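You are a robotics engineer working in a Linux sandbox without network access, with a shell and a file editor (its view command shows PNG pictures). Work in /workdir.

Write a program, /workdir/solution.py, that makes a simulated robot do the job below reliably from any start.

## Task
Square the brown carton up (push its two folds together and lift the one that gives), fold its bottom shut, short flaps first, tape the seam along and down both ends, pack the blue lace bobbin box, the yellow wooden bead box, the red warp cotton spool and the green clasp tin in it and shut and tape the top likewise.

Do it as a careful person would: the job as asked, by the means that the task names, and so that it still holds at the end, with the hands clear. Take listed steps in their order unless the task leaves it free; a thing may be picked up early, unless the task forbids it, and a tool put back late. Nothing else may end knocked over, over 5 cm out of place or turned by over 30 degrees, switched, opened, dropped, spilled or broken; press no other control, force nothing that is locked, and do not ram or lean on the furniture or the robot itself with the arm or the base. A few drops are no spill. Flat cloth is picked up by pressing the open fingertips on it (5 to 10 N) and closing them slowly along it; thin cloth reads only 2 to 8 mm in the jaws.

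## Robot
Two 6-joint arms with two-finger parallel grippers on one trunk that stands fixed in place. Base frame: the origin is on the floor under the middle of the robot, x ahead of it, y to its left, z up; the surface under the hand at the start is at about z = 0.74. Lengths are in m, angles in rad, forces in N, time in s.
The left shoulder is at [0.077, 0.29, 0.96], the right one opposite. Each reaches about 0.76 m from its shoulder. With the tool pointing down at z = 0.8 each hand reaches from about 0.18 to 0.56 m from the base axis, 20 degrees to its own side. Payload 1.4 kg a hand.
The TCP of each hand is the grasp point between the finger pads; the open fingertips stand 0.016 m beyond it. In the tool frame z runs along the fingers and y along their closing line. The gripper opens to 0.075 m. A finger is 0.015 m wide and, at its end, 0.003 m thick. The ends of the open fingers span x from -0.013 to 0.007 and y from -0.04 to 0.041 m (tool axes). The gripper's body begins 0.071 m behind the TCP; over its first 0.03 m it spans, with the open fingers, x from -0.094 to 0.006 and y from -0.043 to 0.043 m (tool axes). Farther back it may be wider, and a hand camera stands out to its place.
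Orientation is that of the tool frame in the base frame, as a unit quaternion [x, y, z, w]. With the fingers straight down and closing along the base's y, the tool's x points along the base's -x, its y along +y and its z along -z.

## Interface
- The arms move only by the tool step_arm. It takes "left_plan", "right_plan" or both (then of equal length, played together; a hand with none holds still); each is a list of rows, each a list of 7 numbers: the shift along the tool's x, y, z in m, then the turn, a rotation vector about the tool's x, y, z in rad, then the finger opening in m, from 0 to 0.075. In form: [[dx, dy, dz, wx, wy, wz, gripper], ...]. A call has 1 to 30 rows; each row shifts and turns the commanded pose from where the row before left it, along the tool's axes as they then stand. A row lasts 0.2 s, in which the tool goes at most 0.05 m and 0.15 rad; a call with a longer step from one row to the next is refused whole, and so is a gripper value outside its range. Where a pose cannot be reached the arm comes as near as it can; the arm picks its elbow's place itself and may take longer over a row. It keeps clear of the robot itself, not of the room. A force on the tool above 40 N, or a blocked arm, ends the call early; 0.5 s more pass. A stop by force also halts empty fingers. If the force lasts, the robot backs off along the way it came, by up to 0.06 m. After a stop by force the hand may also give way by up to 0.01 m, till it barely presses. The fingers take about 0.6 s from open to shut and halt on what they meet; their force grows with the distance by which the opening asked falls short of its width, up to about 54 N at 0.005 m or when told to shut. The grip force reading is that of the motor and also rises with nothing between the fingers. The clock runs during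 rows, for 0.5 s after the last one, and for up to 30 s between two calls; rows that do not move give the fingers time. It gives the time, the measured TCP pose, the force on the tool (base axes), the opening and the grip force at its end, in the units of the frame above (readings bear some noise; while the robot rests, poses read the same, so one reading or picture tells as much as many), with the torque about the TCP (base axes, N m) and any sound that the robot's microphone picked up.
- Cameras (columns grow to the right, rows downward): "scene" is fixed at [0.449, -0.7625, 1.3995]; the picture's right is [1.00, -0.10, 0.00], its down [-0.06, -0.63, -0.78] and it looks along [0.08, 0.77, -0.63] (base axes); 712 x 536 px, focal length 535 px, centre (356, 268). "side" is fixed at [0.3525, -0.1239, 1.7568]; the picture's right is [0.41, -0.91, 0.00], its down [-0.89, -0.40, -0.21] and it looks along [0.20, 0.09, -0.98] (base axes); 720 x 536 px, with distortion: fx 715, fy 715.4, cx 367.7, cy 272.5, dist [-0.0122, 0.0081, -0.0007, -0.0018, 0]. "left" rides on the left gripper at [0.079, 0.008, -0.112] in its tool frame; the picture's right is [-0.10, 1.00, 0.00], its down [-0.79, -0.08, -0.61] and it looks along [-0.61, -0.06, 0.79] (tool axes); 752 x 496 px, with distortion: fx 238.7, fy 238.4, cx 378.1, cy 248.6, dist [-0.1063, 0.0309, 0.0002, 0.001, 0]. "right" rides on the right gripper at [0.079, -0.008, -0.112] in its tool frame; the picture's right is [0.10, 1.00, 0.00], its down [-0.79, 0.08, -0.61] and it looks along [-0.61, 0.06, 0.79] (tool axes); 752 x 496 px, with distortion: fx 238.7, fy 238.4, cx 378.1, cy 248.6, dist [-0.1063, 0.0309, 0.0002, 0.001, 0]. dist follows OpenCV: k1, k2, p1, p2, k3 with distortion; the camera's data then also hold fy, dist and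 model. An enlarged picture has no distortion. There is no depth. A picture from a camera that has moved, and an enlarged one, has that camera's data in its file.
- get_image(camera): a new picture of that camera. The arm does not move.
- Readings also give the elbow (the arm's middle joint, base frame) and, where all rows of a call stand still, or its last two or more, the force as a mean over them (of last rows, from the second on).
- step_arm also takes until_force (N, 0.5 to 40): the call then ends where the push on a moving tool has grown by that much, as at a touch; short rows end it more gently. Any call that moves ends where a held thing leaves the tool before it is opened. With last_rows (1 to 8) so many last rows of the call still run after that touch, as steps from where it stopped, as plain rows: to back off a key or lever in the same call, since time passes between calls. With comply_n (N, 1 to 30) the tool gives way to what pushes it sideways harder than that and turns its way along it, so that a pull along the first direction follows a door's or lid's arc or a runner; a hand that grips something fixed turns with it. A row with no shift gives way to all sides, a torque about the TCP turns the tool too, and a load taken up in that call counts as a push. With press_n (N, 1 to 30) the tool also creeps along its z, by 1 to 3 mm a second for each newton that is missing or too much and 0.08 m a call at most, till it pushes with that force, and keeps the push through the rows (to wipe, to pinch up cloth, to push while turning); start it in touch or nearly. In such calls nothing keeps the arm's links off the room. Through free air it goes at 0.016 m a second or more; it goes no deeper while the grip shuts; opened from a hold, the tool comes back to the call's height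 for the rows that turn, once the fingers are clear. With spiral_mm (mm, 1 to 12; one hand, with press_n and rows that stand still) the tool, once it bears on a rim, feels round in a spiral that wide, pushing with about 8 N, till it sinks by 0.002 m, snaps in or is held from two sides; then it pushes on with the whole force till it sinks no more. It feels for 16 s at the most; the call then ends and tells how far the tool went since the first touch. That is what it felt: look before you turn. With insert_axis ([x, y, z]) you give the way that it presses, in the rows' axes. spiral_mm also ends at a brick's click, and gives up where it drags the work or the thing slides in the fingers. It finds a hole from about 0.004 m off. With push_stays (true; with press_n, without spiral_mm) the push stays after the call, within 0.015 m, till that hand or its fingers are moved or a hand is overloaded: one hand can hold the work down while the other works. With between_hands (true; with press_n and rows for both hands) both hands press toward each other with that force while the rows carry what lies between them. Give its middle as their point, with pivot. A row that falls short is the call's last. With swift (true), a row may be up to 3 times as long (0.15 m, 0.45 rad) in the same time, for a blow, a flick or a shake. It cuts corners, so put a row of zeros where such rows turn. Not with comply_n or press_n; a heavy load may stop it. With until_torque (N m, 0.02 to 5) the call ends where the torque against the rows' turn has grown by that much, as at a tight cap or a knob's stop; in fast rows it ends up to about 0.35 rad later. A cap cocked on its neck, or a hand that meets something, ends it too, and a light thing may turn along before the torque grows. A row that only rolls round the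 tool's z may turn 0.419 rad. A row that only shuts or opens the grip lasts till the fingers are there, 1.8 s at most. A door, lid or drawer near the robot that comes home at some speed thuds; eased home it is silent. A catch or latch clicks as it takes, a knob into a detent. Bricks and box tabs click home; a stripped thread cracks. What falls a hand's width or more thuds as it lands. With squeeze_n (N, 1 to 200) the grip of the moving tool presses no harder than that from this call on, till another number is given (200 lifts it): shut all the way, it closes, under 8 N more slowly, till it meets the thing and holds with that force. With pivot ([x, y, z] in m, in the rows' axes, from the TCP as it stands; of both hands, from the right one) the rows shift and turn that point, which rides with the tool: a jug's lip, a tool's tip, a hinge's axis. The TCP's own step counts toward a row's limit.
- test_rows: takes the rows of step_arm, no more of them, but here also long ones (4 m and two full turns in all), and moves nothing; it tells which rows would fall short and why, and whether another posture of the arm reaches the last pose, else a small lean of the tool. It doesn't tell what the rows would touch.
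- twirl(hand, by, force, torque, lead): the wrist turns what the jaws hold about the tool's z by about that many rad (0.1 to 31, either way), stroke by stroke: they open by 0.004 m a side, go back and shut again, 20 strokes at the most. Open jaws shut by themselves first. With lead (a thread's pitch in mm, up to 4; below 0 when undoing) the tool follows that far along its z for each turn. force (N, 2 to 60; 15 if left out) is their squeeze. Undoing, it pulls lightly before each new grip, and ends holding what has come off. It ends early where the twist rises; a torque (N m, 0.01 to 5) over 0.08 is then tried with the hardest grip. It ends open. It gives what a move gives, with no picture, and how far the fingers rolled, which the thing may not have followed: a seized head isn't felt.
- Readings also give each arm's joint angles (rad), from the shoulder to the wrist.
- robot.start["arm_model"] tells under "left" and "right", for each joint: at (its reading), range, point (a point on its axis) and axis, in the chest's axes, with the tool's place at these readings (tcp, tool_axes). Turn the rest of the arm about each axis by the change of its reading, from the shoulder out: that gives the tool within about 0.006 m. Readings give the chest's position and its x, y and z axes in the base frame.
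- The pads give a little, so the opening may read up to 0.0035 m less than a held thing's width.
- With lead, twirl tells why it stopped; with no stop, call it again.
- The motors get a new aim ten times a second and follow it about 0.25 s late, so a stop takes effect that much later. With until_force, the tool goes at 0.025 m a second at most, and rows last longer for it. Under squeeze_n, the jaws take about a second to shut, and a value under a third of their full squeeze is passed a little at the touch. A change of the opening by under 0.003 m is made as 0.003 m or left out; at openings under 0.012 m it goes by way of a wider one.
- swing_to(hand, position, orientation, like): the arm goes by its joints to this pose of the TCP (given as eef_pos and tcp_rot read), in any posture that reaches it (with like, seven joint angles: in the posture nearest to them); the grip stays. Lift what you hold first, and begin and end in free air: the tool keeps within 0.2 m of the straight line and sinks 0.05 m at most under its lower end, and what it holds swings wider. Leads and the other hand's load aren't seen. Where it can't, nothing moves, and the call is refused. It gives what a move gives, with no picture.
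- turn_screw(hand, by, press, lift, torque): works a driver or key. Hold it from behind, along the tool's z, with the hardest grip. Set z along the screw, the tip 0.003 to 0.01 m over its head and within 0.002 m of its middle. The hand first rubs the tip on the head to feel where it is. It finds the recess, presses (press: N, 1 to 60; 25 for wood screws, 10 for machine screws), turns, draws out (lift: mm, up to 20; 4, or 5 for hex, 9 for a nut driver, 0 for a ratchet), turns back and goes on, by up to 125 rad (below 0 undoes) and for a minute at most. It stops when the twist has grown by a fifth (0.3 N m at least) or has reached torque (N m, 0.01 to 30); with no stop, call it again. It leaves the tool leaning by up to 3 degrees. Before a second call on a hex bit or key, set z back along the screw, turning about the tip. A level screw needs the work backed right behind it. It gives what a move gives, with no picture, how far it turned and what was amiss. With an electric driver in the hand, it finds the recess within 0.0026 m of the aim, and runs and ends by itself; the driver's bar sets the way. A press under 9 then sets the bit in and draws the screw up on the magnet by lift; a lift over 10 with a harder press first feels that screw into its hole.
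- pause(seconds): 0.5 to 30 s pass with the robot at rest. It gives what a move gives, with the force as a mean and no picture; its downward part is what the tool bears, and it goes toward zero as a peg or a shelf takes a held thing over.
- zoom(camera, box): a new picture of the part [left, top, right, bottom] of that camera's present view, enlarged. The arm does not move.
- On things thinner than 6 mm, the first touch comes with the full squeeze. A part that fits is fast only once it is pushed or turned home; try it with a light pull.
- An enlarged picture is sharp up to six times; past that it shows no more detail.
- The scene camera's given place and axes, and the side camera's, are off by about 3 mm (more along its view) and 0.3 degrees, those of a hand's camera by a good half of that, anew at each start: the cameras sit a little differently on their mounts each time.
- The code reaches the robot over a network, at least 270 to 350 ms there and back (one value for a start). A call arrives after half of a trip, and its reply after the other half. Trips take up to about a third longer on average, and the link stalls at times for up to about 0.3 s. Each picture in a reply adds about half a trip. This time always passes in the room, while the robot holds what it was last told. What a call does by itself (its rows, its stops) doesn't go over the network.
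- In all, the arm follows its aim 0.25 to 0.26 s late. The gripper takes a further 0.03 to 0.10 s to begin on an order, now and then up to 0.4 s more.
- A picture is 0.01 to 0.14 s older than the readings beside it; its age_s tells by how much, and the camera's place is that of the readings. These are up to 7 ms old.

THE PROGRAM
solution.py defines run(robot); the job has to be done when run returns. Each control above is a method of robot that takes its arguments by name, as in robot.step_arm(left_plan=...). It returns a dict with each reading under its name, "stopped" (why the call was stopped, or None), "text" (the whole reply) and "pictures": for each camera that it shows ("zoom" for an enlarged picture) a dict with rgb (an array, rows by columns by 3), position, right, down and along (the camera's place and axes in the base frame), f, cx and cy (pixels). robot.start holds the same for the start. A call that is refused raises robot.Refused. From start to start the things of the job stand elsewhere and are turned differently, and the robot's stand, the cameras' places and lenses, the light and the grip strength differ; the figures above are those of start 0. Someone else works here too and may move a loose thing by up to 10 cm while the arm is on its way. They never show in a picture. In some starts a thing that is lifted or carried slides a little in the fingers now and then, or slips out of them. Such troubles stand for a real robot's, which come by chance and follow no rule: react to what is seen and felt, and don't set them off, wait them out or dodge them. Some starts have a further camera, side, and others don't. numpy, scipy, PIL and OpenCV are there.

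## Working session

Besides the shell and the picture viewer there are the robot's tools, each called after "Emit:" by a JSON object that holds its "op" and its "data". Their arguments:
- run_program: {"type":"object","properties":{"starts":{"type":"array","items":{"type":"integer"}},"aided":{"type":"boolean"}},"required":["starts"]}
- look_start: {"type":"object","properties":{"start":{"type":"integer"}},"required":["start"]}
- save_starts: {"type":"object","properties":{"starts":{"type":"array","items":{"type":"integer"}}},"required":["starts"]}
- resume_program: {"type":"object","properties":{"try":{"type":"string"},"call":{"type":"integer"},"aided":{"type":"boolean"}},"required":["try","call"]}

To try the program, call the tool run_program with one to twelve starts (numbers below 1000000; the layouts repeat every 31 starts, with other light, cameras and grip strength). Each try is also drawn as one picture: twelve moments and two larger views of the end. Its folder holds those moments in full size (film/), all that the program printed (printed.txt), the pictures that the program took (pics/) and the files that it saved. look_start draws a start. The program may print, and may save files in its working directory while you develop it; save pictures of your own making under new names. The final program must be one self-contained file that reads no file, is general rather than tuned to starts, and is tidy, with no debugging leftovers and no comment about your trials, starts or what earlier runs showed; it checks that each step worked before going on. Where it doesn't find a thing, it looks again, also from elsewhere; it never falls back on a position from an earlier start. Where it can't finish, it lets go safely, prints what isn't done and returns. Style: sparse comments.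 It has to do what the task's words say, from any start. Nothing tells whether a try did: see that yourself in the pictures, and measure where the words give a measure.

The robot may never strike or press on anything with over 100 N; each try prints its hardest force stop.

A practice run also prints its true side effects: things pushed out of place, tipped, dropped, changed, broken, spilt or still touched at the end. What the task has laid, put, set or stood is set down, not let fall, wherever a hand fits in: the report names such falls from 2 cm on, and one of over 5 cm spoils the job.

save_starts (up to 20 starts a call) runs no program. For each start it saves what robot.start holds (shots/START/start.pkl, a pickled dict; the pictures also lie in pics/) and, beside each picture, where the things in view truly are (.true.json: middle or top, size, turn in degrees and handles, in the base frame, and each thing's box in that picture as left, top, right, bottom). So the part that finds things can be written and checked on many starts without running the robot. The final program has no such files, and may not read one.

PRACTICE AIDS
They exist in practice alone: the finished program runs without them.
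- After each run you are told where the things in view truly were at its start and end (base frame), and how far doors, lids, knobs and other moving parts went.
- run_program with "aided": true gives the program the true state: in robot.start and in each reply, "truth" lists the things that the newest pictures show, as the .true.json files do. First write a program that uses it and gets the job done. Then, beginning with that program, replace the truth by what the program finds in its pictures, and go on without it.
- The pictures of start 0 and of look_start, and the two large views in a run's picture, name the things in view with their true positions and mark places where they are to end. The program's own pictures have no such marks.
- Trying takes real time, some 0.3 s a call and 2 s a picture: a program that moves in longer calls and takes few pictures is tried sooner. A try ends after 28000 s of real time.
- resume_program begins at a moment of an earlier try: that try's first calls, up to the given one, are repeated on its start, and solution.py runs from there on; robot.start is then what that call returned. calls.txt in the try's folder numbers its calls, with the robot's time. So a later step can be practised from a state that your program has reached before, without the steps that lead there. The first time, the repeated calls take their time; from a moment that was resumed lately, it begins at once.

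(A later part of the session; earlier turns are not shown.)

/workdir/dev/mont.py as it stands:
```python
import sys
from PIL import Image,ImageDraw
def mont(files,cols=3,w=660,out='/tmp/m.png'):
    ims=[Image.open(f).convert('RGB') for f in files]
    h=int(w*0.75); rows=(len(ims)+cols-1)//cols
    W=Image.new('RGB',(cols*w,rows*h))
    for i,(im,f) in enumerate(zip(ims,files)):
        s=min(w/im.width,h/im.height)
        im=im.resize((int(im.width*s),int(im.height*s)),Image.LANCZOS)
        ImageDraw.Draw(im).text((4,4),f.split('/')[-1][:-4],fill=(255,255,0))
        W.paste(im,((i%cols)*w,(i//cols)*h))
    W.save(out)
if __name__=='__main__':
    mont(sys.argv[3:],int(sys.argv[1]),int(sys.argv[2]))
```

Emit:
{"op": "run_program", "data": {"starts": [0,1,2,3,4,5,7,8], "aided": true}}

```text
start 0: the program ran to its end; ended at 1158 s after 621 calls; force stops 0; side effects: none; picture: runs/070_start0/film.png
truly, at the start (base frame, m): brown carton middle [0.512, -0.134, 0.741], turned -60.0 degrees; blue lace bobbin box middle [0.439, 0.221, 0.754], turned -117.0 degrees; brown carton inside top [0.474, -0.157, 0.813], turned -60.0 degrees; yellow wooden bead box middle [0.544, 0.144, 0.758], turned -2.0 degrees; red warp cotton spool middle [0.566, 0.259, 0.761], turned 95.0 degrees; green clasp tin middle [0.684, -0.053, 0.757], turned -70.0 degrees; brown carton left bottom flap middle [0.426, -0.149, 0.747], turned to 0.0 degrees (shut 90.0, open 0.0); brown carton front bottom flap middle [0.439, -0.177, 0.741], turned to 0.0 degrees (shut 90.0, open 0.0); brown carton left wall middle [0.497, -0.108, 0.747], turned to 2.0 degrees (shut 90.0, open 0.0); brown carton left top flap middle [0.568, -0.067, 0.747], turned to 0.0 degrees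 (shut 90.0, open 0.0); brown carton back bottom flap middle [0.509, -0.298, 0.75], turned to 0.0 degrees (shut 90.0, open 0.0); brown carton front top flap middle [0.586, -0.091, 0.741], turned to 0.0 degrees (shut 90.0, open 0.0); brown carton right bottom flap middle [0.527, -0.322, 0.744], turned to -0.0 degrees (shut 90.0, open 0.0); brown carton back wall middle [0.583, -0.255, 0.75], turned to 178.0 degrees (shut 90.0, open 0.0); door lever middle [0.189, 0.522, 1.021], turned to -0.0 degrees (shut 0.0, open 40.0); brown carton right wall middle [0.598, -0.281, 0.744], turned to 2.0 degrees (shut 90.0, open 0.0)
truly, at the end (base frame, m): brown carton middle [0.475, -0.096, 0.791], turned -44.0 degrees; red tape gun middle [0.525, -0.528, 0.769], turned 9.0 degrees; brown carton left top flap middle [0.379, -0.101, 0.838], turned to 90.0 degrees (shut 90.0, open 0.0); brown carton left wall middle [0.353, -0.077, 0.791], turned to 88.9 degrees (shut 90.0, open 0.0); brown carton front top flap middle [0.45, -0.121, 0.841], turned to 90.3 degrees (shut 90.0, open 0.0); brown carton back top flap middle [0.401, -0.175, 0.841], turned to 90.2 degrees (shut 90.0, open 0.0); brown carton right top flap middle [0.472, -0.195, 0.838], turned to 90.0 degrees (shut 90.0, open 0.0); brown carton back wall middle [0.376, -0.2, 0.791], turned to 91.1 degrees (shut 90.0, open 0.0); brown carton right wall middle [0.498, -0.219, 0.791], turned to 88.9 degrees (shut 90.0, open 0.0)
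truly, parts that move: brown carton left bottom flap turns from 90 (shut) to 0 (open) degrees: 0 at the start, 0 to 158.4 on the way, 89.7 at the end; brown carton front bottom flap turns from 90 (shut) to 0 (open) degrees: 0 at the start, 0 to 90.5 on the way, 90 at the end; brown carton left wall turns from 90 (shut) to 0 (open) degrees: 2 at the start, 2 to 135 on the way, 88.9 at the end; brown carton left top flap turns from 90 (shut) to 0 (open) degrees: 0 at the start, -40 to 140.9 on the way, 90 at the end; brown carton back bottom flap turns from 90 (shut) to 0 (open) degrees: 0 at the start, -30.3 to 90.5 on the way, 90 at the end; brown carton front top flap turns from 90 (shut) to 0 (open) degrees: 0 at the start, -2.3 to 90.4 on the way, 90.3 at the end; brown carton right bottom flap turns from 90 (shut) to 0 (open) degrees: -0 at the start, -0 to 159.2 on the way, 89.7 at the end; brown carton back wall turns from 90 (shut) to 0 (open) degrees: 178 at the start, 45 to 178 on the way, 91.1 at the end
Setback: a long flap stays up

start 1: the program ran to its end; ended at 876 s after 467 calls; force stops 0; side effects: none; picture: runs/070_start1/film.png
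truly, at the start (base frame, m): blue lace bobbin box middle [0.447, 0.212, 0.754], turned 10.0 degrees; brown carton inside top [0.398, -0.108, 0.813], turned -100.0 degrees; yellow wooden bead box middle [0.624, 0.046, 0.758], turned -94.0 degrees; red warp cotton spool middle [0.374, 0.136, 0.761], turned -70.0 degrees; green clasp tin middle [0.532, 0.117, 0.757], turned 14.0 degrees; brown carton back bottom flap middle [0.332, -0.238, 0.75], turned to 0.0 degrees (shut 90.0, open 0.0); brown carton front bottom flap middle [0.358, -0.1, 0.741], turned to 0.0 degrees (shut 90.0, open 0.0); brown carton left bottom flap middle [0.366, -0.071, 0.747], turned to 0.0 degrees (shut 90.0, open 0.0); brown carton right bottom flap middle [0.33, -0.268, 0.744], turned to -0.0 degrees (shut 90.0, open 0.0); brown carton back wall middle [0.416, -0.253, 0.75], turned to 178.0 degrees (shut 90.0, open 0.0); brown carton left wall middle [0.447, -0.086, 0.747], turned to 2.0 degrees (shut 90.0, open 0.0); brown carton right wall middle [0.411, -0.283, 0.744], turned to 2.0 degrees (shut 90.0, open 0.0); brown carton back top flap middle [0.5, -0.269, 0.75], turned to 0.0 degrees (shut 90.0, open 0.0); brown carton left top flap middle [0.528, -0.101, 0.747], turned to 0.0 degrees (shut 90.0, open 0.0); brown carton front top flap middle [0.526, -0.131, 0.741], turned to 0.0 degrees (shut 90.0, open 0.0); brown carton right top flap middle [0.492, -0.298, 0.744], turned to -0.0 degrees (shut 90.0, open 0.0)
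truly, at the end (base frame, m): brown carton middle [0.512, -0.178, 0.791], turned -84.0 degrees; blue lace bobbin box middle [0.481, -0.169, 0.76], turned 97.0 degrees; brown carton inside top [0.441, -0.185, 0.747], turned -84.0 degrees; yellow wooden bead box middle [0.424, -0.145, 0.764], turned 94.0 degrees; red warp cotton spool middle [0.374, 0.136, 0.761], turned -70.0 degrees; green clasp tin middle [0.532, 0.117, 0.757], turned 14.0 degrees; brown carton left top flap middle [0.427, -0.065, 0.865], turned to -39.6 degrees (shut 90.0, open 0.0); brown carton left wall middle [0.43, -0.088, 0.791], turned to 87.3 degrees (shut 90.0, open 0.0); brown carton back top flap middle [0.371, -0.2, 0.877], turned to 1.3 degrees (shut 90.0, open 0.0); brown carton left bottom flap middle [0.436, -0.123, 0.745], turned to 89.9 degrees (shut 90.0, open 0.0); door lever middle [0.189, 0.522, 1.021], turned to -0.0 degrees (shut 0.0, open 40.0); brown carton front top flap middle [0.512, -0.178, 0.877], turned to 0.1 degrees (shut 90.0, open 0.0); brown carton back wall middle [0.371, -0.2, 0.791], turned to 92.7 degrees (shut 90.0, open 0.0); brown carton back bottom flap middle [0.406, -0.196, 0.742], turned to 90.2 degrees (shut 90.0, open 0.0); brown carton front bottom flap middle [0.477, -0.181, 0.742], turned to 90.3 degrees (shut 90.0, open 0.0); brown carton right bottom flap middle [0.447, -0.254, 0.745], turned to 90.0 degrees (shut 90.0, open 0.0)
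truly, parts that move: brown carton back bottom flap turns from 90 (shut) to 0 (open) degrees: 0 at the start, -30.4 to 90.5 on the way, 90.2 at the end; brown carton front bottom flap turns from 90 (shut) to 0 (open) degrees: 0 at the start, 0 to 90.5 on the way, 90.3 at the end; brown carton left bottom flap turns from 90 (shut) to 0 (open) degrees: 0 at the start, -0.1 to 158 on the way, 89.9 at the end; brown carton right bottom flap turns from 90 (shut) to 0 (open) degrees: -0 at the start, -0 to 161.3 on the way, 90 at the end; brown carton back wall turns from 90 (shut) to 0 (open) degrees: 178 at the start, 45 to 178 on the way, 92.7 at the end; brown carton left wall turns from 90 (shut) to 0 (open) degrees: 2 at the start, 2 to 135 on the way, 87.3 at the end; brown carton right wall turns from 90 (shut) to 0 (open) degrees: 2 at the start, 2 to 135 on the way, 87.3 at the end; brown carton back top flap turns from 90 (shut) to 0 (open) degrees: 0 at the start, 0 to 6.8 on the way, 1.3 at the end
Setback: the fingers missed the red warp cotton spool
Setback: the fingers missed the red warp cotton spool
Setback: the fingers missed the red warp cotton spool
Setback: the fingers missed the red warp cotton spool
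Not done (the fingers missed the red warp cotton spool): pack the red warp cotton spool; pack the green clasp tin; fold the top's short flaps; fold the top's long flaps; tape the top; put the tape gun back

start 2: the program ran to its end; ended at 1071 s after 603 calls; force stops 0; side effects: none; picture: runs/070_start2/film.png
truly, at the start (base frame, m): blue lace bobbin box middle [0.315, 0.296, 0.754], turned 145.0 degrees; brown carton inside top [0.381, 0.003, 0.813], turned -127.0 degrees; yellow wooden bead box middle [0.545, 0.171, 0.758], turned -116.0 degrees; red warp cotton spool middle [0.425, 0.178, 0.761], turned 88.0 degrees; green clasp tin middle [0.479, 0.269, 0.757], turned -60.0 degrees; brown carton back bottom flap middle [0.265, -0.085, 0.75], turned to 0.0 degrees (shut 90.0, open 0.0); brown carton right bottom flap middle [0.249, -0.111, 0.744], turned to -0.0 degrees (shut 90.0, open 0.0); brown carton back wall middle [0.333, -0.136, 0.75], turned to 178.0 degrees (shut 90.0, open 0.0); brown carton front bottom flap middle [0.348, 0.027, 0.741], turned to 0.0 degrees (shut 90.0, open 0.0); brown carton left bottom flap middle [0.369, 0.049, 0.747], turned to 0.0 degrees (shut 90.0, open 0.0); brown carton right wall middle [0.315, -0.16, 0.744], turned to 2.0 degrees (shut 90.0, open 0.0); brown carton left wall middle [0.434, 0.001, 0.747], turned to 2.0 degrees (shut 90.0, open 0.0); brown carton back top flap middle [0.402, -0.187, 0.75], turned to 0.0 degrees (shut 90.0, open 0.0); brown carton right top flap middle [0.381, -0.209, 0.744], turned to -0.0 degrees (shut 90.0, open 0.0); brown carton front top flap middle [0.485, -0.075, 0.741], turned to 0.0 degrees (shut 90.0, open 0.0); brown carton left top flap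 middle [0.5, -0.048, 0.747], turned to 0.0 degrees (shut 90.0, open 0.0)
truly, at the end (base frame, m): brown carton middle [0.474, -0.102, 0.791], turned -43.0 degrees; red tape gun middle [0.453, -0.39, 0.769], turned 19.0 degrees; brown carton left top flap middle [0.377, -0.108, 0.838], turned to 90.0 degrees (shut 90.0, open 0.0); brown carton left wall middle [0.351, -0.084, 0.791], turned to 89.2 degrees (shut 90.0, open 0.0); brown carton back wall middle [0.376, -0.207, 0.791], turned to 90.8 degrees (shut 90.0, open 0.0); brown carton right wall middle [0.499, -0.224, 0.791], turned to 89.2 degrees (shut 90.0, open 0.0); brown carton front top flap middle [0.449, -0.127, 0.841], turned to 90.3 degrees (shut 90.0, open 0.0); brown carton right top flap middle [0.473, -0.2, 0.838], turned to 90.0 degrees (shut 90.0, open 0.0); brown carton back top flap middle [0.401, -0.181, 0.841], turned to 90.2 degrees (shut 90.0, open 0.0); brown carton back bottom flap middle [0.401, -0.181, 0.741], turned to 90.0 degrees (shut 90.0, open 0.0)
truly, parts that move: brown carton back bottom flap turns from 90 (shut) to 0 (open) degrees: 0 at the start, -30.7 to 90.4 on the way, 90 at the end; brown carton right bottom flap turns from 90 (shut) to 0 (open) degrees: -0 at the start, -0 to 160.7 on the way, 89.7 at the end; brown carton back wall turns from 90 (shut) to 0 (open) degrees: 178 at the start, 45 to 178 on the way, 90.8 at the end; brown carton front bottom flap turns from 90 (shut) to 0 (open) degrees: 0 at the start, 0 to 90.5 on the way, 90 at the end; brown carton left bottom flap turns from 90 (shut) to 0 (open) degrees: 0 at the start, 0 to 159.5 on the way, 89.7 at the end; brown carton right wall turns from 90 (shut) to 0 (open) degrees: 2 at the start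, 2 to 135 on the way, 89.2 at the end; brown carton left wall turns from 90 (shut) to 0 (open) degrees: 2 at the start, 2 to 135 on the way, 89.2 at the end; brown carton back top flap turns from 90 (shut) to 0 (open) degrees: 0 at the start, -0.2 to 90.3 on the way, 90.2 at the end
Setback: a long flap stays up

start 3: the program ran to its end; ended at 780 s after 408 calls; force stops 0; side effects: none; picture: runs/070_start3/film.png
truly, at the start (base frame, m): blue lace bobbin box middle [0.412, 0.129, 0.754], turned -137.0 degrees; brown carton inside top [0.444, -0.07, 0.813], turned -75.0 degrees; yellow wooden bead box middle [0.701, 0.038, 0.758], turned 40.0 degrees; red warp cotton spool middle [0.557, 0.111, 0.761], turned -31.0 degrees; green clasp tin middle [0.503, 0.245, 0.757], turned -32.0 degrees; brown carton back bottom flap middle [0.44, -0.216, 0.75], turned to 0.0 degrees (shut 90.0, open 0.0); brown carton front bottom flap middle [0.404, -0.081, 0.741], turned to 0.0 degrees (shut 90.0, open 0.0); brown carton left bottom flap middle [0.4, -0.051, 0.747], turned to 0.0 degrees (shut 90.0, open 0.0); brown carton right bottom flap middle [0.452, -0.244, 0.744], turned to -0.0 degrees (shut 90.0, open 0.0); brown carton back wall middle [0.523, -0.194, 0.75], turned to 178.0 degrees (shut 90.0, open 0.0); brown carton left wall middle [0.479, -0.029, 0.747], turned to 2.0 degrees (shut 90.0, open 0.0); brown carton right wall middle [0.531, -0.223, 0.744], turned to 2.0 degrees (shut 90.0, open 0.0); brown carton back top flap middle [0.606, -0.172, 0.75], turned to 0.0 degrees (shut 90.0, open 0.0); brown carton front top flap middle [0.569, -0.036, 0.741], turned to 0.0 degrees (shut 90.0, open 0.0); brown carton left top flap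 middle [0.558, -0.008, 0.747], turned to 0.0 degrees (shut 90.0, open 0.0); brown carton right top flap middle [0.61, -0.202, 0.744], turned to -0.0 degrees (shut 90.0, open 0.0)
truly, at the end (base frame, m): brown carton middle [0.503, -0.15, 0.791], turned -81.0 degrees; blue lace bobbin box middle [0.47, -0.143, 0.76], turned -80.0 degrees; brown carton inside top [0.432, -0.161, 0.747], turned -81.0 degrees; yellow wooden bead box middle [0.721, 0.032, 0.758], turned -12.0 degrees; red warp cotton spool middle [0.417, 0.231, 0.761], turned 77.0 degrees; green clasp tin middle [0.503, 0.245, 0.757], turned -32.0 degrees; brown carton back top flap middle [0.363, -0.178, 0.877], turned to 1.3 degrees (shut 90.0, open 0.0); brown carton right top flap middle [0.453, -0.288, 0.864], turned to -43.7 degrees (shut 90.0, open 0.0); brown carton left top flap middle [0.415, -0.055, 0.872], turned to -14.0 degrees (shut 90.0, open 0.0); brown carton left wall middle [0.417, -0.063, 0.791], turned to 87.3 degrees (shut 90.0, open 0.0); brown carton front top flap middle [0.503, -0.15, 0.877], turned to 0.1 degrees (shut 90.0, open 0.0); brown carton back wall middle [0.362, -0.178, 0.791], turned to 92.7 degrees (shut 90.0, open 0.0); brown carton left bottom flap middle [0.424, -0.098, 0.745], turned to 90.0 degrees (shut 90.0, open 0.0); brown carton right wall middle [0.448, -0.264, 0.791], turned to 87.3 degrees (shut 90.0, open 0.0); brown carton front bottom flap middle [0.468, -0.155, 0.742], turned to 90.3 degrees (shut 90.0, open 0.0); carton leaflet middle [0.865, -0.114, 0.873], turned -89.0 degrees
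truly, parts that move: brown carton back bottom flap turns from 90 (shut) to 0 (open) degrees: 0 at the start, -30 to 90.4 on the way, 90.2 at the end; brown carton front bottom flap turns from 90 (shut) to 0 (open) degrees: 0 at the start, 0 to 90.5 on the way, 90.3 at the end; brown carton left bottom flap turns from 90 (shut) to 0 (open) degrees: 0 at the start, 0 to 157.4 on the way, 90 at the end; brown carton right bottom flap turns from 90 (shut) to 0 (open) degrees: -0 at the start, -0 to 161 on the way, 90 at the end; brown carton back wall turns from 90 (shut) to 0 (open) degrees: 178 at the start, 45 to 178 on the way, 92.7 at the end; brown carton left wall turns from 90 (shut) to 0 (open) degrees: 2 at the start, 2 to 135 on the way, 87.3 at the end; brown carton right wall turns from 90 (shut) to 0 (open) degrees: 2 at the start, 2 to 135 on the way, 87.3 at the end; brown carton back top flap turns from 90 (shut) to 0 (open) degrees: 0 at the start, -0.2 to 7 on the way, 1.3 at the end
Setback: an arm was stopped (stopped in row 3 (left hand): the held thing left the tool; the commanded pose is now the measured one)
While letting go: the yellow wooden bead box slipped from the fingers
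Setback: an arm was stopped (stopped in row 3 (left hand): the held thing left the tool; the commanded pose is now the measured one)
While letting go: the yellow wooden bead box slipped from the fingers
Setback: an arm was stopped (stopped in row 3 (left hand): the held thing left the tool; the commanded pose is now the measured one)
While letting go: the yellow wooden bead box slipped from the fingers
Setback: an arm was stopped (stopped in row 3 (left hand): the held thing left the tool; the commanded pose is now the measured one)
Not done (an arm was stopped (stopped in row 3 (left hand): the held thing left the tool; the commanded pose is now the measured one)): pack the yellow wooden bead box; pack the red warp cotton spool; pack the green clasp tin; fold the top's short flaps; fold the top's long flaps; tape the top; put the tape gun back

start 4: the program ran to its end; ended at 664 s after 396 calls; force stops 0; side effects: none; picture: runs/070_start4/film.png
truly, at the start (base frame, m): brown carton middle [0.52, -0.133, 0.741], turned -101.0 degrees; blue lace bobbin box middle [0.637, 0.066, 0.754], turned 88.0 degrees; brown carton inside top [0.476, -0.124, 0.813], turned -101.0 degrees; yellow wooden bead box middle [0.656, 0.188, 0.758], turned 109.0 degrees; red warp cotton spool middle [0.438, 0.151, 0.761], turned -101.0 degrees; green clasp tin middle [0.554, 0.238, 0.757], turned -101.0 degrees; brown carton back bottom flap middle [0.41, -0.254, 0.75], turned to 0.0 degrees (shut 90.0, open 0.0); brown carton right bottom flap middle [0.407, -0.284, 0.744], turned to -0.0 degrees (shut 90.0, open 0.0); brown carton front bottom flap middle [0.436, -0.117, 0.741], turned to 0.0 degrees (shut 90.0, open 0.0); brown carton left bottom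 flap middle [0.445, -0.088, 0.747], turned to 0.0 degrees (shut 90.0, open 0.0); brown carton back wall middle [0.494, -0.27, 0.75], turned to 178.0 degrees (shut 90.0, open 0.0); brown carton right wall middle [0.488, -0.3, 0.744], turned to 2.0 degrees (shut 90.0, open 0.0); brown carton left wall middle [0.526, -0.103, 0.747], turned to 2.0 degrees (shut 90.0, open 0.0); brown carton back top flap middle [0.578, -0.286, 0.75], turned to 0.0 degrees (shut 90.0, open 0.0); brown carton right top flap middle [0.569, -0.315, 0.744], turned to -0.0 degrees (shut 90.0, open 0.0); brown carton front top flap middle [0.604, -0.149, 0.741], turned to 0.0 degrees (shut 90.0, open 0.0)
truly, at the end (base frame, m): brown carton middle [0.505, -0.173, 0.791], turned -84.0 degrees; blue lace bobbin box middle [0.431, 0.277, 0.754], turned 173.0 degrees; brown carton inside top [0.434, -0.181, 0.747], turned -84.0 degrees; yellow wooden bead box middle [0.656, 0.188, 0.758], turned 109.0 degrees; red warp cotton spool middle [0.438, 0.151, 0.761], turned -101.0 degrees; green clasp tin middle [0.554, 0.238, 0.757], turned -101.0 degrees; brown carton left top flap middle [0.42, -0.068, 0.87], turned to -25.5 degrees (shut 90.0, open 0.0); brown carton back top flap middle [0.364, -0.195, 0.877], turned to 1.2 degrees (shut 90.0, open 0.0); brown carton left wall middle [0.423, -0.083, 0.791], turned to 87.3 degrees (shut 90.0, open 0.0); brown carton back wall middle [0.363, -0.195, 0.791], turned to 92.7 degrees (shut 90.0, open 0.0); brown carton front top flap middle [0.505, -0.173, 0.877], turned to -0.2 degrees (shut 90.0, open 0.0); brown carton right top flap middle [0.449, -0.308, 0.864], turned to -42.1 degrees (shut 90.0, open 0.0); brown carton left bottom flap middle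 [0.428, -0.118, 0.747], turned to 92.8 degrees (shut 90.0, open 0.0); brown carton right wall middle [0.445, -0.285, 0.791], turned to 87.3 degrees (shut 90.0, open 0.0); brown carton back bottom flap middle [0.399, -0.191, 0.742], turned to 90.0 degrees (shut 90.0, open 0.0); brown carton right bottom flap middle [0.44, -0.25, 0.745], turned to 89.9 degrees (shut 90.0, open 0.0)
truly, parts that move: brown carton back bottom flap turns from 90 (shut) to 0 (open) degrees: 0 at the start, -29.3 to 90.4 on the way, 90 at the end; brown carton right bottom flap turns from 90 (shut) to 0 (open) degrees: -0 at the start, -0 to 156.8 on the way, 89.9 at the end; brown carton front bottom flap turns from 90 (shut) to 0 (open) degrees: 0 at the start, 0 to 90.5 on the way, 90.2 at the end; brown carton left bottom flap turns from 90 (shut) to 0 (open) degrees: 0 at the start, 0 to 159.4 on the way, 92.8 at the end; brown carton back wall turns from 90 (shut) to 0 (open) degrees: 178 at the start, 45 to 178 on the way, 92.7 at the end; brown carton right wall turns from 90 (shut) to 0 (open) degrees: 2 at the start, 2 to 135 on the way, 87.3 at the end; brown carton left wall turns from 90 (shut) to 0 (open) degrees: 2 at the start, 2 to 135 on the way, 87.3 at the end; brown carton back top flap turns from 90 (shut) to 0 (open) degrees: 0 at the start, -1.3 to 6.8 on the way, 1.2 at the end
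Setback: the carton is not seen clearly
Setback: the carton is not seen clearly
Setback: the carton is not seen clearly
Setback: the carton is not seen clearly
Not done (the carton is not seen clearly): open the top; pack the blue lace bobbin box; pack the yellow wooden bead box; pack the red warp cotton spool; pack the green clasp tin; fold the top's short flaps; fold the top's long flaps; tape the top; put the tape gun back

start 5: the program ran to its end; ended at 1411 s after 775 calls; force stops 0; side effects: panel door leaf is still touched; picture: runs/070_start5/film.png
truly, at the start (base frame, m): blue lace bobbin box middle [0.41, 0.165, 0.754], turned 71.0 degrees; brown carton inside top [0.411, -0.088, 0.813], turned -107.0 degrees; yellow wooden bead box middle [0.639, -0.003, 0.758], turned 157.0 degrees; red warp cotton spool middle [0.552, 0.099, 0.761], turned 39.0 degrees; green clasp tin middle [0.538, 0.205, 0.757], turned 111.0 degrees; brown carton back bottom flap middle [0.331, -0.21, 0.75], turned to 0.0 degrees (shut 90.0, open 0.0); brown carton front bottom flap middle [0.372, -0.076, 0.741], turned to 0.0 degrees (shut 90.0, open 0.0); brown carton back wall middle [0.413, -0.235, 0.75], turned to 178.0 degrees (shut 90.0, open 0.0); brown carton right bottom flap middle [0.325, -0.24, 0.744], turned to -0.0 degrees (shut 90.0, open 0.0); brown carton left bottom flap middle [0.384, -0.049, 0.747], turned to 0.0 degrees (shut 90.0, open 0.0); brown carton right wall middle [0.404, -0.264, 0.744], turned to 2.0 degrees (shut 90.0, open 0.0); brown carton left wall middle [0.463, -0.073, 0.747], turned to 2.0 degrees (shut 90.0, open 0.0); brown carton back top flap middle [0.494, -0.26, 0.75], turned to 0.0 degrees (shut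 90.0, open 0.0); brown carton front top flap middle [0.535, -0.126, 0.741], turned to 0.0 degrees (shut 90.0, open 0.0); brown carton right top flap middle [0.482, -0.288, 0.744], turned to -0.0 degrees (shut 90.0, open 0.0); brown carton left top flap middle [0.541, -0.097, 0.747], turned to 0.0 degrees (shut 90.0, open 0.0)
truly, at the end (base frame, m): brown carton middle [0.442, -0.047, 0.791], turned -41.0 degrees; blue lace bobbin box middle [0.459, -0.093, 0.76], turned -39.0 degrees; brown carton inside top [0.395, -0.101, 0.747], turned -41.0 degrees; yellow wooden bead box middle [0.355, -0.071, 0.764], turned -49.0 degrees; red warp cotton spool middle [0.397, -0.116, 0.765], turned -15.0 degrees; green clasp tin middle [0.456, -0.148, 0.764], turned 8.0 degrees; brown carton back top flap middle [0.351, -0.158, 0.877], turned to 0.4 degrees (shut 90.0, open 0.0); brown carton left top flap middle [0.346, -0.059, 0.843], turned to 82.3 degrees (shut 90.0, open 0.0); brown carton left wall middle [0.319, -0.036, 0.791], turned to 88.6 degrees (shut 90.0, open 0.0); brown carton right top flap middle [0.446, -0.146, 0.844], turned to 80.7 degrees (shut 90.0, open 0.0); brown carton front top flap middle [0.441, -0.048, 0.877], turned to 1.3 degrees (shut 90.0, open 0.0); brown carton left bottom flap middle [0.347, -0.059, 0.745], turned to 89.8 degrees (shut 90.0, open 0.0); brown carton back wall middle [0.351, -0.158, 0.791], turned to 91.4 degrees (shut 90.0, open 0.0); brown carton right wall middle [0.473, -0.169, 0.791], turned to 88.6 degrees (shut 90.0, open 0.0); brown carton front bottom flap middle [0.418, -0.074, 0.742], turned to 90.1 degrees (shut 90.0, open 0.0); brown carton back bottom flap middle [0.374, -0.131, 0.741], turned to 90.0 degrees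 (shut 90.0, open 0.0)
truly, parts that move: brown carton back bottom flap turns from 90 (shut) to 0 (open) degrees: 0 at the start, -30.2 to 90.5 on the way, 90 at the end; brown carton front bottom flap turns from 90 (shut) to 0 (open) degrees: 0 at the start, -0.3 to 90.5 on the way, 90.1 at the end; brown carton back wall turns from 90 (shut) to 0 (open) degrees: 178 at the start, 45 to 178 on the way, 91.4 at the end; brown carton right bottom flap turns from 90 (shut) to 0 (open) degrees: -0 at the start, -0 to 161.7 on the way, 89.7 at the end; brown carton left bottom flap turns from 90 (shut) to 0 (open) degrees: 0 at the start, 0 to 156.5 on the way, 89.8 at the end; brown carton right wall turns from 90 (shut) to 0 (open) degrees: 2 at the start, 2 to 135 on the way, 88.6 at the end; brown carton left wall turns from 90 (shut) to 0 (open) degrees: 2 at the start, 2 to 135 on the way, 88.6 at the end; brown carton back top flap turns from 90 (shut) to 0 (open) degrees: 0 at the start, -3.3 to 7 on the way, 0.4 at the end
Setback: the tape does not cover the seam and both ends
Setback: the tape does not cover the seam and both ends
Setback: the tape does not cover the seam and both ends
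Setback: a long flap stays up
Setback: a long flap stays up
Setback: an arm was stopped (stopped in row 17 (left hand): the arm was blocked (forearm on something outside); the commanded pose is now the measured one)
While letting go: an arm was stopped (stopped in row 3 (left hand): the arm was blocked (forearm on something outside); the commanded pose is now the measured one)
Setback: an arm was stopped (stopped in row 14 (left hand): the arm was blocked (forearm on something outside); the commanded pose is now the measured one)
While letting go: an arm was stopped (stopped in row 3 (left hand): the arm was blocked (forearm on something outside); the commanded pose is now the measured one)
Not done (an arm was stopped (stopped in row 14 (left hand): the arm was blocked (forearm on something outside); the commanded pose is now the measured one)): fold the top's long flaps; tape the top; put the tape gun back

start 7: the program ran to its end; ended at 1550 s after 788 calls; force stops 0; side effects: none; picture: runs/070_start7/film.png
truly, at the start (base frame, m): blue lace bobbin box middle [0.33, 0.065, 0.754], turned -85.0 degrees; brown carton inside top [0.45, -0.15, 0.813], turned -90.0 degrees; yellow wooden bead box middle [0.613, 0.13, 0.758], turned 71.0 degrees; red warp cotton spool middle [0.526, -0.003, 0.761], turned 175.0 degrees; green clasp tin middle [0.459, 0.214, 0.757], turned 23.0 degrees; brown carton left bottom flap middle [0.413, -0.12, 0.747], turned to 0.0 degrees (shut 90.0, open 0.0); brown carton front bottom flap middle [0.41, -0.15, 0.741], turned to 0.0 degrees (shut 90.0, open 0.0); brown carton back bottom flap middle [0.409, -0.29, 0.75], turned to 0.0 degrees (shut 90.0, open 0.0); brown carton left wall middle [0.495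, -0.12, 0.747], turned to 2.0 degrees (shut 90.0, open 0.0); brown carton right bottom flap middle [0.413, -0.32, 0.744], turned to -0.0 degrees (shut 90.0, open 0.0); brown carton back wall middle [0.495, -0.29, 0.75], turned to 178.0 degrees (shut 90.0, open 0.0); brown carton right wall middle [0.495, -0.32, 0.744], turned to 2.0 degrees (shut 90.0, open 0.0); brown carton left top flap middle [0.577, -0.12, 0.747], turned to 0.0 degrees (shut 90.0, open 0.0); brown carton front top flap middle [0.58, -0.15, 0.741], turned to 0.0 degrees (shut 90.0, open 0.0); brown carton back top flap middle [0.58, -0.29, 0.75], turned to 0.0 degrees (shut 90.0, open 0.0); brown carton right top flap middle [0.577, -0.32, 0.744], turned to -0.0 degrees (shut 90.0, open 0.0)
truly, at the end (base frame, m): brown carton middle [0.499, -0.11, 0.791], turned -47.0 degrees; red tape gun middle [0.516, -0.543, 0.769], turned 10.0 degrees; brown carton left top flap middle [0.402, -0.111, 0.838], turned to 90.0 degrees (shut 90.0, open 0.0); brown carton left wall middle [0.378, -0.085, 0.791], turned to 89.3 degrees (shut 90.0, open 0.0); brown carton front top flap middle [0.473, -0.134, 0.841], turned to 90.3 degrees (shut 90.0, open 0.0); brown carton back top flap middle [0.421, -0.184, 0.841], turned to 90.3 degrees (shut 90.0, open 0.0); brown carton back wall middle [0.395, -0.208, 0.791], turned to 90.7 degrees (shut 90.0, open 0.0); brown carton right top flap middle [0.491, -0.208, 0.838], turned to 90.0 degrees (shut 90.0, open 0.0); brown carton right wall middle [0.515, -0.234, 0.791], turned to 89.3 degrees (shut 90.0, open 0.0)
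truly, parts that move: brown carton left bottom flap turns from 90 (shut) to 0 (open) degrees: 0 at the start, 0 to 157.8 on the way, 89.7 at the end; brown carton front bottom flap turns from 90 (shut) to 0 (open) degrees: 0 at the start, 0 to 90.5 on the way, 90 at the end; brown carton back bottom flap turns from 90 (shut) to 0 (open) degrees: 0 at the start, -30.3 to 90.5 on the way, 90 at the end; brown carton left wall turns from 90 (shut) to 0 (open) degrees: 2 at the start, 2 to 135 on the way, 89.3 at the end; brown carton right bottom flap turns from 90 (shut) to 0 (open) degrees: -0 at the start, -0 to 161.6 on the way, 89.7 at the end; brown carton back wall turns from 90 (shut) to 0 (open) degrees: 178 at the start, 45 to 178 on the way, 90.7 at the end; brown carton right wall turns from 90 (shut) to 0 (open) degrees: 2 at the start, 2 to 135 on the way, 89.3 at the end; brown carton left top flap turns from 90 (shut) to 0 (open) degrees: 0 at the start, -65.9 to 138.3 on the way, 90 at the end
Setback: the fingers missed the blue lace bobbin box
Setback: the green clasp tin slipped from the fingers
Setback: the tape does not cover the seam and both ends
Setback: the tape does not cover the seam and both ends
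Setback: the tape does not cover the seam and both ends

start 8: the program ran to its end; ended at 1324 s after 678 calls; force stops 0; side effects: none; picture: runs/070_start8/film.png
truly, at the start (base frame, m): brown carton middle [0.491, -0.04, 0.741], turned -117.0 degrees; blue lace bobbin box middle [0.476, 0.261, 0.754], turned -93.0 degrees; brown carton inside top [0.451, -0.02, 0.813], turned -117.0 degrees; yellow wooden bead box middle [0.574, 0.165, 0.758], turned -28.0 degrees; red warp cotton spool middle [0.676, 0.241, 0.761], turned -90.0 degrees; green clasp tin middle [0.421, 0.134, 0.757], turned 24.0 degrees; brown carton left bottom flap middle [0.431, 0.024, 0.747], turned to 0.0 degrees (shut 90.0, open 0.0); brown carton back bottom flap middle [0.351, -0.126, 0.75], turned to 0.0 degrees (shut 90.0, open 0.0); brown carton front bottom flap middle [0.414, -0.001, 0.741], turned to 0.0 degrees (shut 90.0, open 0.0); brown carton right bottom flap middle [0.341, -0.155, 0.744], turned to -0.0 degrees (shut 90.0, open 0.0); brown carton left wall middle [0.504, -0.013, 0.747], turned to 2.0 degrees (shut 90.0, open 0.0); brown carton back wall middle [0.428, -0.165, 0.75], turned to 178.0 degrees (shut 90.0, open 0.0); brown carton right wall middle [0.414, -0.192, 0.744], turned to 2.0 degrees (shut 90.0, open 0.0); brown carton back top flap middle [0.504, -0.203, 0.75], turned to 0.0 degrees (shut 90.0, open 0.0); brown carton right top flap middle [0.487, -0.229, 0.744], turned to -0.0 degrees (shut 90.0, open 0.0); brown carton left top flap middle [0.577, -0.05, 0.747], turned to 0.0 degrees (shut 90.0, open 0.0)
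truly, at the end (base frame, m): brown carton middle [0.487, -0.103, 0.791], turned -52.0 degrees; red tape gun middle [0.454, -0.443, 0.769], turned 22.0 degrees; brown carton left top flap middle [0.391, -0.095, 0.838], turned to 90.0 degrees (shut 90.0, open 0.0); brown carton left wall middle [0.368, -0.068, 0.791], turned to 89.0 degrees (shut 90.0, open 0.0); brown carton front top flap middle [0.459, -0.125, 0.841], turned to 90.3 degrees (shut 90.0, open 0.0); brown carton back top flap middle [0.403, -0.171, 0.841], turned to 90.2 degrees (shut 90.0, open 0.0); brown carton right wall middle [0.493, -0.228, 0.791], turned to 89.0 degrees (shut 90.0, open 0.0); brown carton back wall middle [0.375, -0.193, 0.791], turned to 91.0 degrees (shut 90.0, open 0.0); brown carton right top flap middle [0.471, -0.2, 0.838], turned to 90.0 degrees (shut 90.0, open 0.0)
truly, parts that move: brown carton left bottom flap turns from 90 (shut) to 0 (open) degrees: 0 at the start, 0 to 156.8 on the way, 89.7 at the end; brown carton back bottom flap turns from 90 (shut) to 0 (open) degrees: 0 at the start, -30.2 to 90.4 on the way, 90 at the end; brown carton front bottom flap turns from 90 (shut) to 0 (open) degrees: 0 at the start, 0 to 90.4 on the way, 90 at the end; brown carton right bottom flap turns from 90 (shut) to 0 (open) degrees: -0 at the start, -0 to 159.3 on the way, 89.7 at the end; brown carton left wall turns from 90 (shut) to 0 (open) degrees: 2 at the start, 2 to 135 on the way, 89 at the end; brown carton back wall turns from 90 (shut) to 0 (open) degrees: 178 at the start, 45 to 178 on the way, 91 at the end; brown carton right wall turns from 90 (shut) to 0 (open) degrees: 2 at the start, 2 to 135 on the way, 89 at the end; brown carton back top flap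 turns from 90 (shut) to 0 (open) degrees: 0 at the start, -4.4 to 90.3 on the way, 90.2 at the end
Setback: the tape does not cover the seam and both ends
Setback: the tape does not cover the seam and both ends
Setback: the tape does not cover the seam and both ends
```

```bash
cd /workdir; for s in 0 2 5 7 8; do echo "--- $s"; grep -v '^#' runs/070_start$s/log.txt | grep -E 'SETBACK|taped|flaps|NOT SEEN|STEP (6|16)' | grep -v "STEP.*fold" | cut -c1-120; done
```

```text
--- 0
   flaps [-2.  1. 90. 90.]
   flaps [50. 53. 90. 90.]
==== STEP 6 tape the bottom t 253.0
   taped [0.4316 0.4741 0.32  ]
   flaps [ -2.   5. -32. -31.]
   flaps [ 2. -1. 90. 90.]
   flaps [-32.  54.  89.  88.]
!!SETBACK close_long a long flap stays up
   flaps [54. 52. 86. 87.]
==== STEP 16 tape the top t 1039.4
   taped [0.4243 0.5011 0.2173]
--- 2
   flaps [-4.  1. 90. 89.]
   flaps [50. 54. 90. 88.]
==== STEP 6 tape the bottom t 241.8
   taped [0.3667 0.4679    nan]
   flaps [ -1.   1. -30. -37.]
   flaps [-1. -1. 90. 89.]
   flaps [-43.  11.  90.  88.]
!!SETBACK close_long a long flap stays up
   flaps [53. 53. 91. 87.]
==== STEP 16 tape the top t 957.6
   taped [0.3603 0.4168    nan]
--- 5
   flaps [-6.  0. 90. 89.]
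   flaps [52. 53. 90. 88.]
==== STEP 6 tape the bottom t 354.6
   taped [0.3811 0.3813 0.0974]
!!SETBACK seal the tape does not cover the seam and both ends
   taped [0.3834 0.3977 0.0848]
!!SETBACK seal the tape does not cover the seam and both ends
   taped [0.3856 0.4209 0.0637]
!!SETBACK seal the tape does not cover the seam and both ends
   taped [0.3832 0.4305    nan]
   flaps [ -3.   2. -41. -43.]
   flaps [-2. -1. 90. 90.]
   flaps [ 0. -0. -2. 89.]
!!SETBACK close_long a long flap stays up
   flaps [  2.   5. -44.   5.]
!!SETBACK close_long a long flap stays up
!!SETBACK close_long an arm was stopped (stopped in row 17 (left hand): the arm was blocked (forearm on something outsid
!!SETBACK close_long an arm was stopped (stopped in row 14 (left hand): the arm was blocked (forearm on something outsid
--- 7
   flaps [-8.  1. 89. 90.]
   flaps [52. 52. 88. 91.]
==== STEP 6 tape the bottom t 314.3
   taped [0.4117 0.4481    nan]
   flaps [ -2.   0. -36. -43.]
!!SETBACK pack the fingers missed the blue lace bobbin box
!!SETBACK pack the green clasp tin slipped from the fingers
   flaps [-3. -0. 90. 90.]
   flaps [48. 51. 89. 91.]
==== STEP 16 tape the top t 1094.1
   taped [0.3953 0.4612 0.0993]
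!!SETBACK seal the tape does not cover the seam and both ends
   taped [0.3953 0.4385 0.097 ]
!!SETBACK seal the tape does not cover the seam and both ends
   taped [0.3979 0.4456 0.0933]
!!SETBACK seal the tape does not cover the seam and both ends
   taped [0.3984 0.4391    nan]
--- 8
   flaps [-6.  1. 89. 89.]
   flaps [52. 53. 89. 88.]
==== STEP 6 tape the bottom t 246.0
   taped [0.3903 0.4601 0.0983]
!!SETBACK seal the tape does not cover the seam and both ends
   taped [0.3854 0.4993 0.0951]
!!SETBACK seal the tape does not cover the seam and both ends
   taped [0.3849 0.5134 0.0799]
!!SETBACK seal the tape does not cover the seam and both ends
   taped [0.3821 0.4801    nan]
   flaps [ -1.   1. -41. -45.]
   flaps [-4.  0. 89. 90.]
   flaps [49. 52. 89. 89.]
==== STEP 16 tape the top t 1186.6
   taped [0.3854 0.3722 0.1567]
```

```bash
cd /workdir; python3 dev/mont.py 4 400 $(for s in 0 2 5 7 8; do ls runs/070_start$s/pics/*zoom*.png | (read a; read b; read c; echo $a $c); done) $(ls runs/070_start{1,3,4}/pics/*zoom*.png)
```

```text
(no output)
```

View /tmp/m.png

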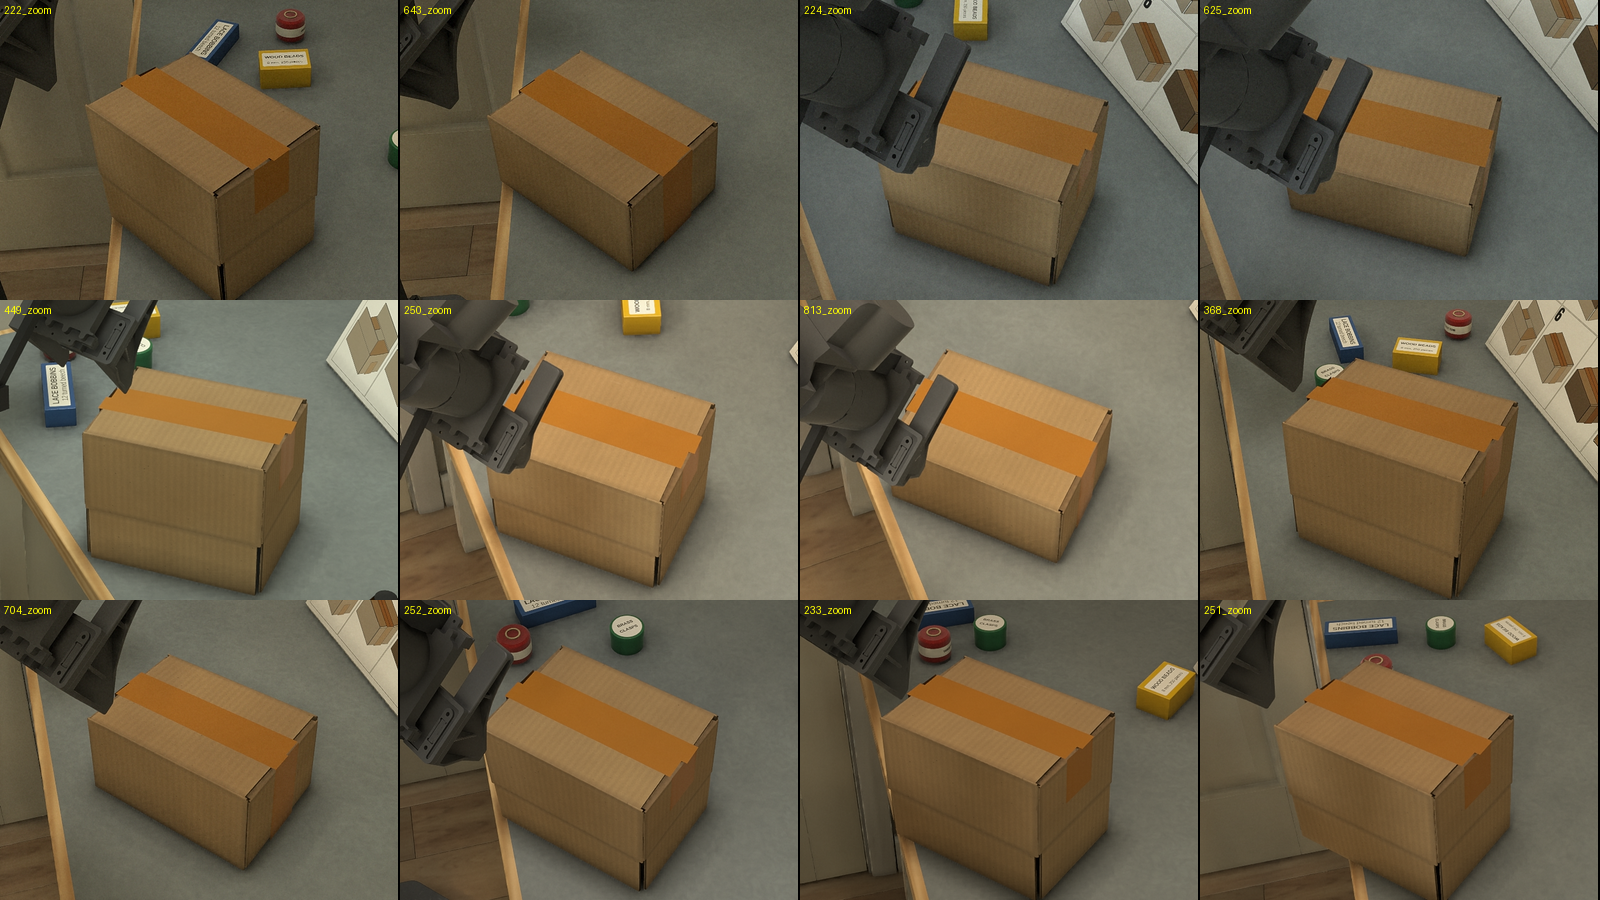

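```bash
cd /workdir; for s in 0 2 5; do echo "--- $s"; awk '/STEP 14/{p=1} p{print} /SETBACK/{if(p)exit}' runs/070_start$s/log.txt | grep -v "^   carton" | cut -c1-130 | awk '/STEP 15/{q=1} q||/TRUE/{print}'; done
```

```text
--- 0
   TRUE  [ 0.4355 -0.1655  0.791 ] 3 bb=90 bt=1 bw=93 fb=90 ft=-0 lb=90 lt=-19 lw=87 rb=90 rt=-44 rw=87
   TRUE  [ 0.4275 -0.147   0.791 ] 35 bb=90 bt=1 bw=93 fb=90 ft=-0 lb=90 lt=85 lw=87 rb=90 rt=82 rw=87
==== STEP 15 fold the top's long flaps t 926.6
#500 t928 l [356 55 973] e[-2 2 -3|0 0 0] F[-0 -0 1] o74.9 
#500 t928 r [288 -229 985] e[-1 2 -1|0 -0 0] F[1 1 1] o75.1 
   TRUE  [ 0.4275 -0.147   0.791 ] 35 bb=90 bt=1 bw=93 fb=90 ft=-0 lb=90 lt=85 lw=87 rb=90 rt=82 rw=87
#505 t935 l [498 -61 853] e[-1 1 -1|-0 -0 0] F[0 0 1] o0.0 
#505 t935 r [327 -200 909] e[-1 1 -1|-1 -0 0] F[0 1 1] o0.0 
#510 t942 l [498 -72 844] e[20 5 -3|2 -4 3] F[2 5 0] o0.0 
#510 t942 r [364 -160 840] e[-27 3 -6|1 6 2] F[-11 -2 3] o0.0 
#511 t944 l [498 -66 900] e[7 2 -6|1 -1 1] F[6 -1 -2] o0.0 
#511 t944 r [370 -167 838] e[-13 2 -4|0 3 1] F[-1 -1 -0] o0.0 
#512 t948 l [430 -106 851] e[-1 -5 13|-3 -1 -2] F[1 -1 8] o0.0 
#512 t948 r [376 -167 840] e[-7 2 -3|-0 1 1] F[0 -1 -1] o0.0 
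   long tips [array([ 0.0198,  0.0231, -0.0028]), array([-0.0439,  0.0195, -0.0178])]
#514 t954 l [474 -79 914] e[-0 1 -1|-0 -0 0] F[-5 2 0] o0.0 
#514 t954 r [355 -182 917] e[2 1 -1|-0 -0 -0] F[3 -1 -0] o0.0 
#515 t959 l [356 54 973] e[-2 1 -2|0 1 -0] F[3 -1 1] o74.9 
#515 t959 r [289 -229 986] e[0 2 0|0 -0 -0] F[-1 0 -2] o75.1 
   TRUE  [ 0.4645 -0.1235  0.791 ] 32 bb=90 bt=1 bw=91 fb=90 ft=50 lb=90 lt=88 lw=89 rb=90 rt=86 rw=89
   flaps [-32.  54.  89.  88.]
!!SETBACK close_long a long flap stays up
--- 2
   TRUE  [ 0.4285 -0.163   0.791 ] 5 bb=90 bt=1 bw=93 fb=90 ft=-0 lb=90 lt=-17 lw=87 rb=90 rt=-43 rw=87
   TRUE  [ 0.4285 -0.1535  0.791 ] 38 bb=90 bt=1 bw=93 fb=90 ft=-0 lb=90 lt=85 lw=87 rb=90 rt=82 rw=87
==== STEP 15 fold the top's long flaps t 862.4
#487 t864 l [360 53 975] e[1 0 -0|0 0 0] F[-3 2 -1] o75.0 
#487 t864 r [290 -232 985] e[0 -1 -1|-0 0 0] F[2 0 3] o75.0 
   TRUE  [ 0.4285 -0.1535  0.791 ] 38 bb=90 bt=1 bw=93 fb=90 ft=-0 lb=90 lt=85 lw=87 rb=90 rt=82 rw=87
#492 t871 l [498 -59 854] e[1 -0 0|0 -0 -0] F[-3 2 2] o0.0 
#492 t871 r [333 -208 908] e[1 -2 -2|-1 0 0] F[0 0 1] o0.0 
#497 t878 l [500 -69 845] e[24 6 -2|1 -5 4] F[8 5 -0] o0.0 
#497 t878 r [369 -164 842] e[-24 0 -5|1 6 2] F[-8 -3 6] o0.0 
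#498 t879 l [497 -63 901] e[9 2 -5|1 -1 2] F[2 0 -2] o0.0 
#498 t879 r [375 -172 838] e[-11 -0 -5|0 3 1] F[1 -1 0] o0.0 
#499 t883 l [434 -107 850] e[4 -6 13|-3 -1 -1] F[1 -1 4] o0.0 
#499 t883 r [383 -174 841] e[-3 -2 -2|-0 1 0] F[-1 -1 -2] o0.0 
   long tips [array([ 0.0227,  0.0201, -0.0038]), array([-0.0425,  0.0137, -0.0175])]
#501 t889 l [475 -77 914] e[2 1 0|-0 -0 0] F[-5 2 0] o0.0 
#501 t889 r [358 -189 916] e[2 -2 -2|-0 -0 -0] F[2 0 0] o0.0 
#502 t892 l [360 51 975] e[2 -1 -0|-0 -0 -0] F[3 -1 1] o75.0 
#502 t892 r [291 -232 985] e[2 -1 -1|0 -0 0] F[2 -0 -1] o75.0 
   TRUE  [ 0.467 -0.126  0.791] 36 bb=90 bt=7 bw=91 fb=90 ft=50 lb=90 lt=87 lw=89 rb=90 rt=86 rw=89
   flaps [-43.  11.  90.  88.]
!!SETBACK close_long a long flap stays up
--- 5
   TRUE  [ 0.441 -0.187  0.791] 7 bb=90 bt=0 bw=92 fb=90 ft=-1 lb=90 lt=-39 lw=88 rb=90 rt=-44 rw=88
   TRUE  [ 0.43   -0.1485  0.791 ] 38 bb=90 bt=0 bw=92 fb=90 ft=-1 lb=90 lt=83 lw=88 rb=90 rt=82 rw=88
==== STEP 15 fold the top's long flaps t 1259.7
#685 t1261 l [357 57 975] e[-1 2 -0|0 0 0] F[-2 2 -1] o75.0 
#685 t1261 r [291 -230 989] e[0 -1 3|0 0 0] F[2 1 1] o74.5 
   TRUE  [ 0.43   -0.1485  0.791 ] 38 bb=90 bt=0 bw=92 fb=90 ft=-1 lb=90 lt=83 lw=88 rb=90 rt=82 rw=88
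#690 t1269 l [495 -54 855] e[-2 3 1|-0 -0 -0] F[-0 1 2] o0.0 
#690 t1269 r [332 -206 912] e[-0 -3 2|-0 -0 0] F[0 0 0] o0.0 
#695 t1276 l [494 -66 845] e[18 6 -3|2 -4 3] F[4 5 0] o0.0 
#695 t1276 r [371 -164 843] e[-23 -2 -4|-0 6 1] F[-7 -5 4] o0.0 
#696 t1277 l [495 -61 903] e[6 2 -3|1 -1 1] F[-2 2 -2] o0.0 
#696 t1277 r [376 -171 841] e[-10 -1 -2|0 3 1] F[0 -0 -1] o0.0 
#697 t1281 l [481 -93 850] e[51 6 12|0 -10 8] F[12 9 6] o0.0 
#697 t1281 r [358 -176 834] e[-28 -6 -9|-2 7 2] F[-10 -5 4] o0.0 
   long tips [array([ 0.0706, -0.0002, -0.0042]), array([-0.0666,  0.026 , -0.0247])]
#699 t1287 l [475 -74 913] e[2 1 -2|0 -0 1] F[-3 2 -1] o0.0 
#699 t1287 r [354 -188 917] e[-2 -3 -1|-1 1 0] F[3 0 -1] o0.0 
#700 t1291 l [360 55 974] e[2 0 -1|-0 0 -0] F[4 -1 1] o74.5 
#700 t1291 r [291 -234 988] e[1 -4 2|0 -0 0] F[0 0 -1] o74.5 
#705 t1296 l [278 8 975] e[-1 3 -1|0 0 -0] F[1 -0 0] o74.5 
#705 t1296 r [337 -286 987] e[-0 -4 1|-0 0 -0] F[-3 2 -2] o74.5 
   TRUE  [ 0.413 -0.128  0.791] 42 bb=90 bt=0 bw=92 fb=90 ft=1 lb=90 lt=82 lw=88 rb=90 rt=81 rw=88
   flaps [ 0. -0. -2. 89.]
!!SETBACK close_long a long flap stays up
```

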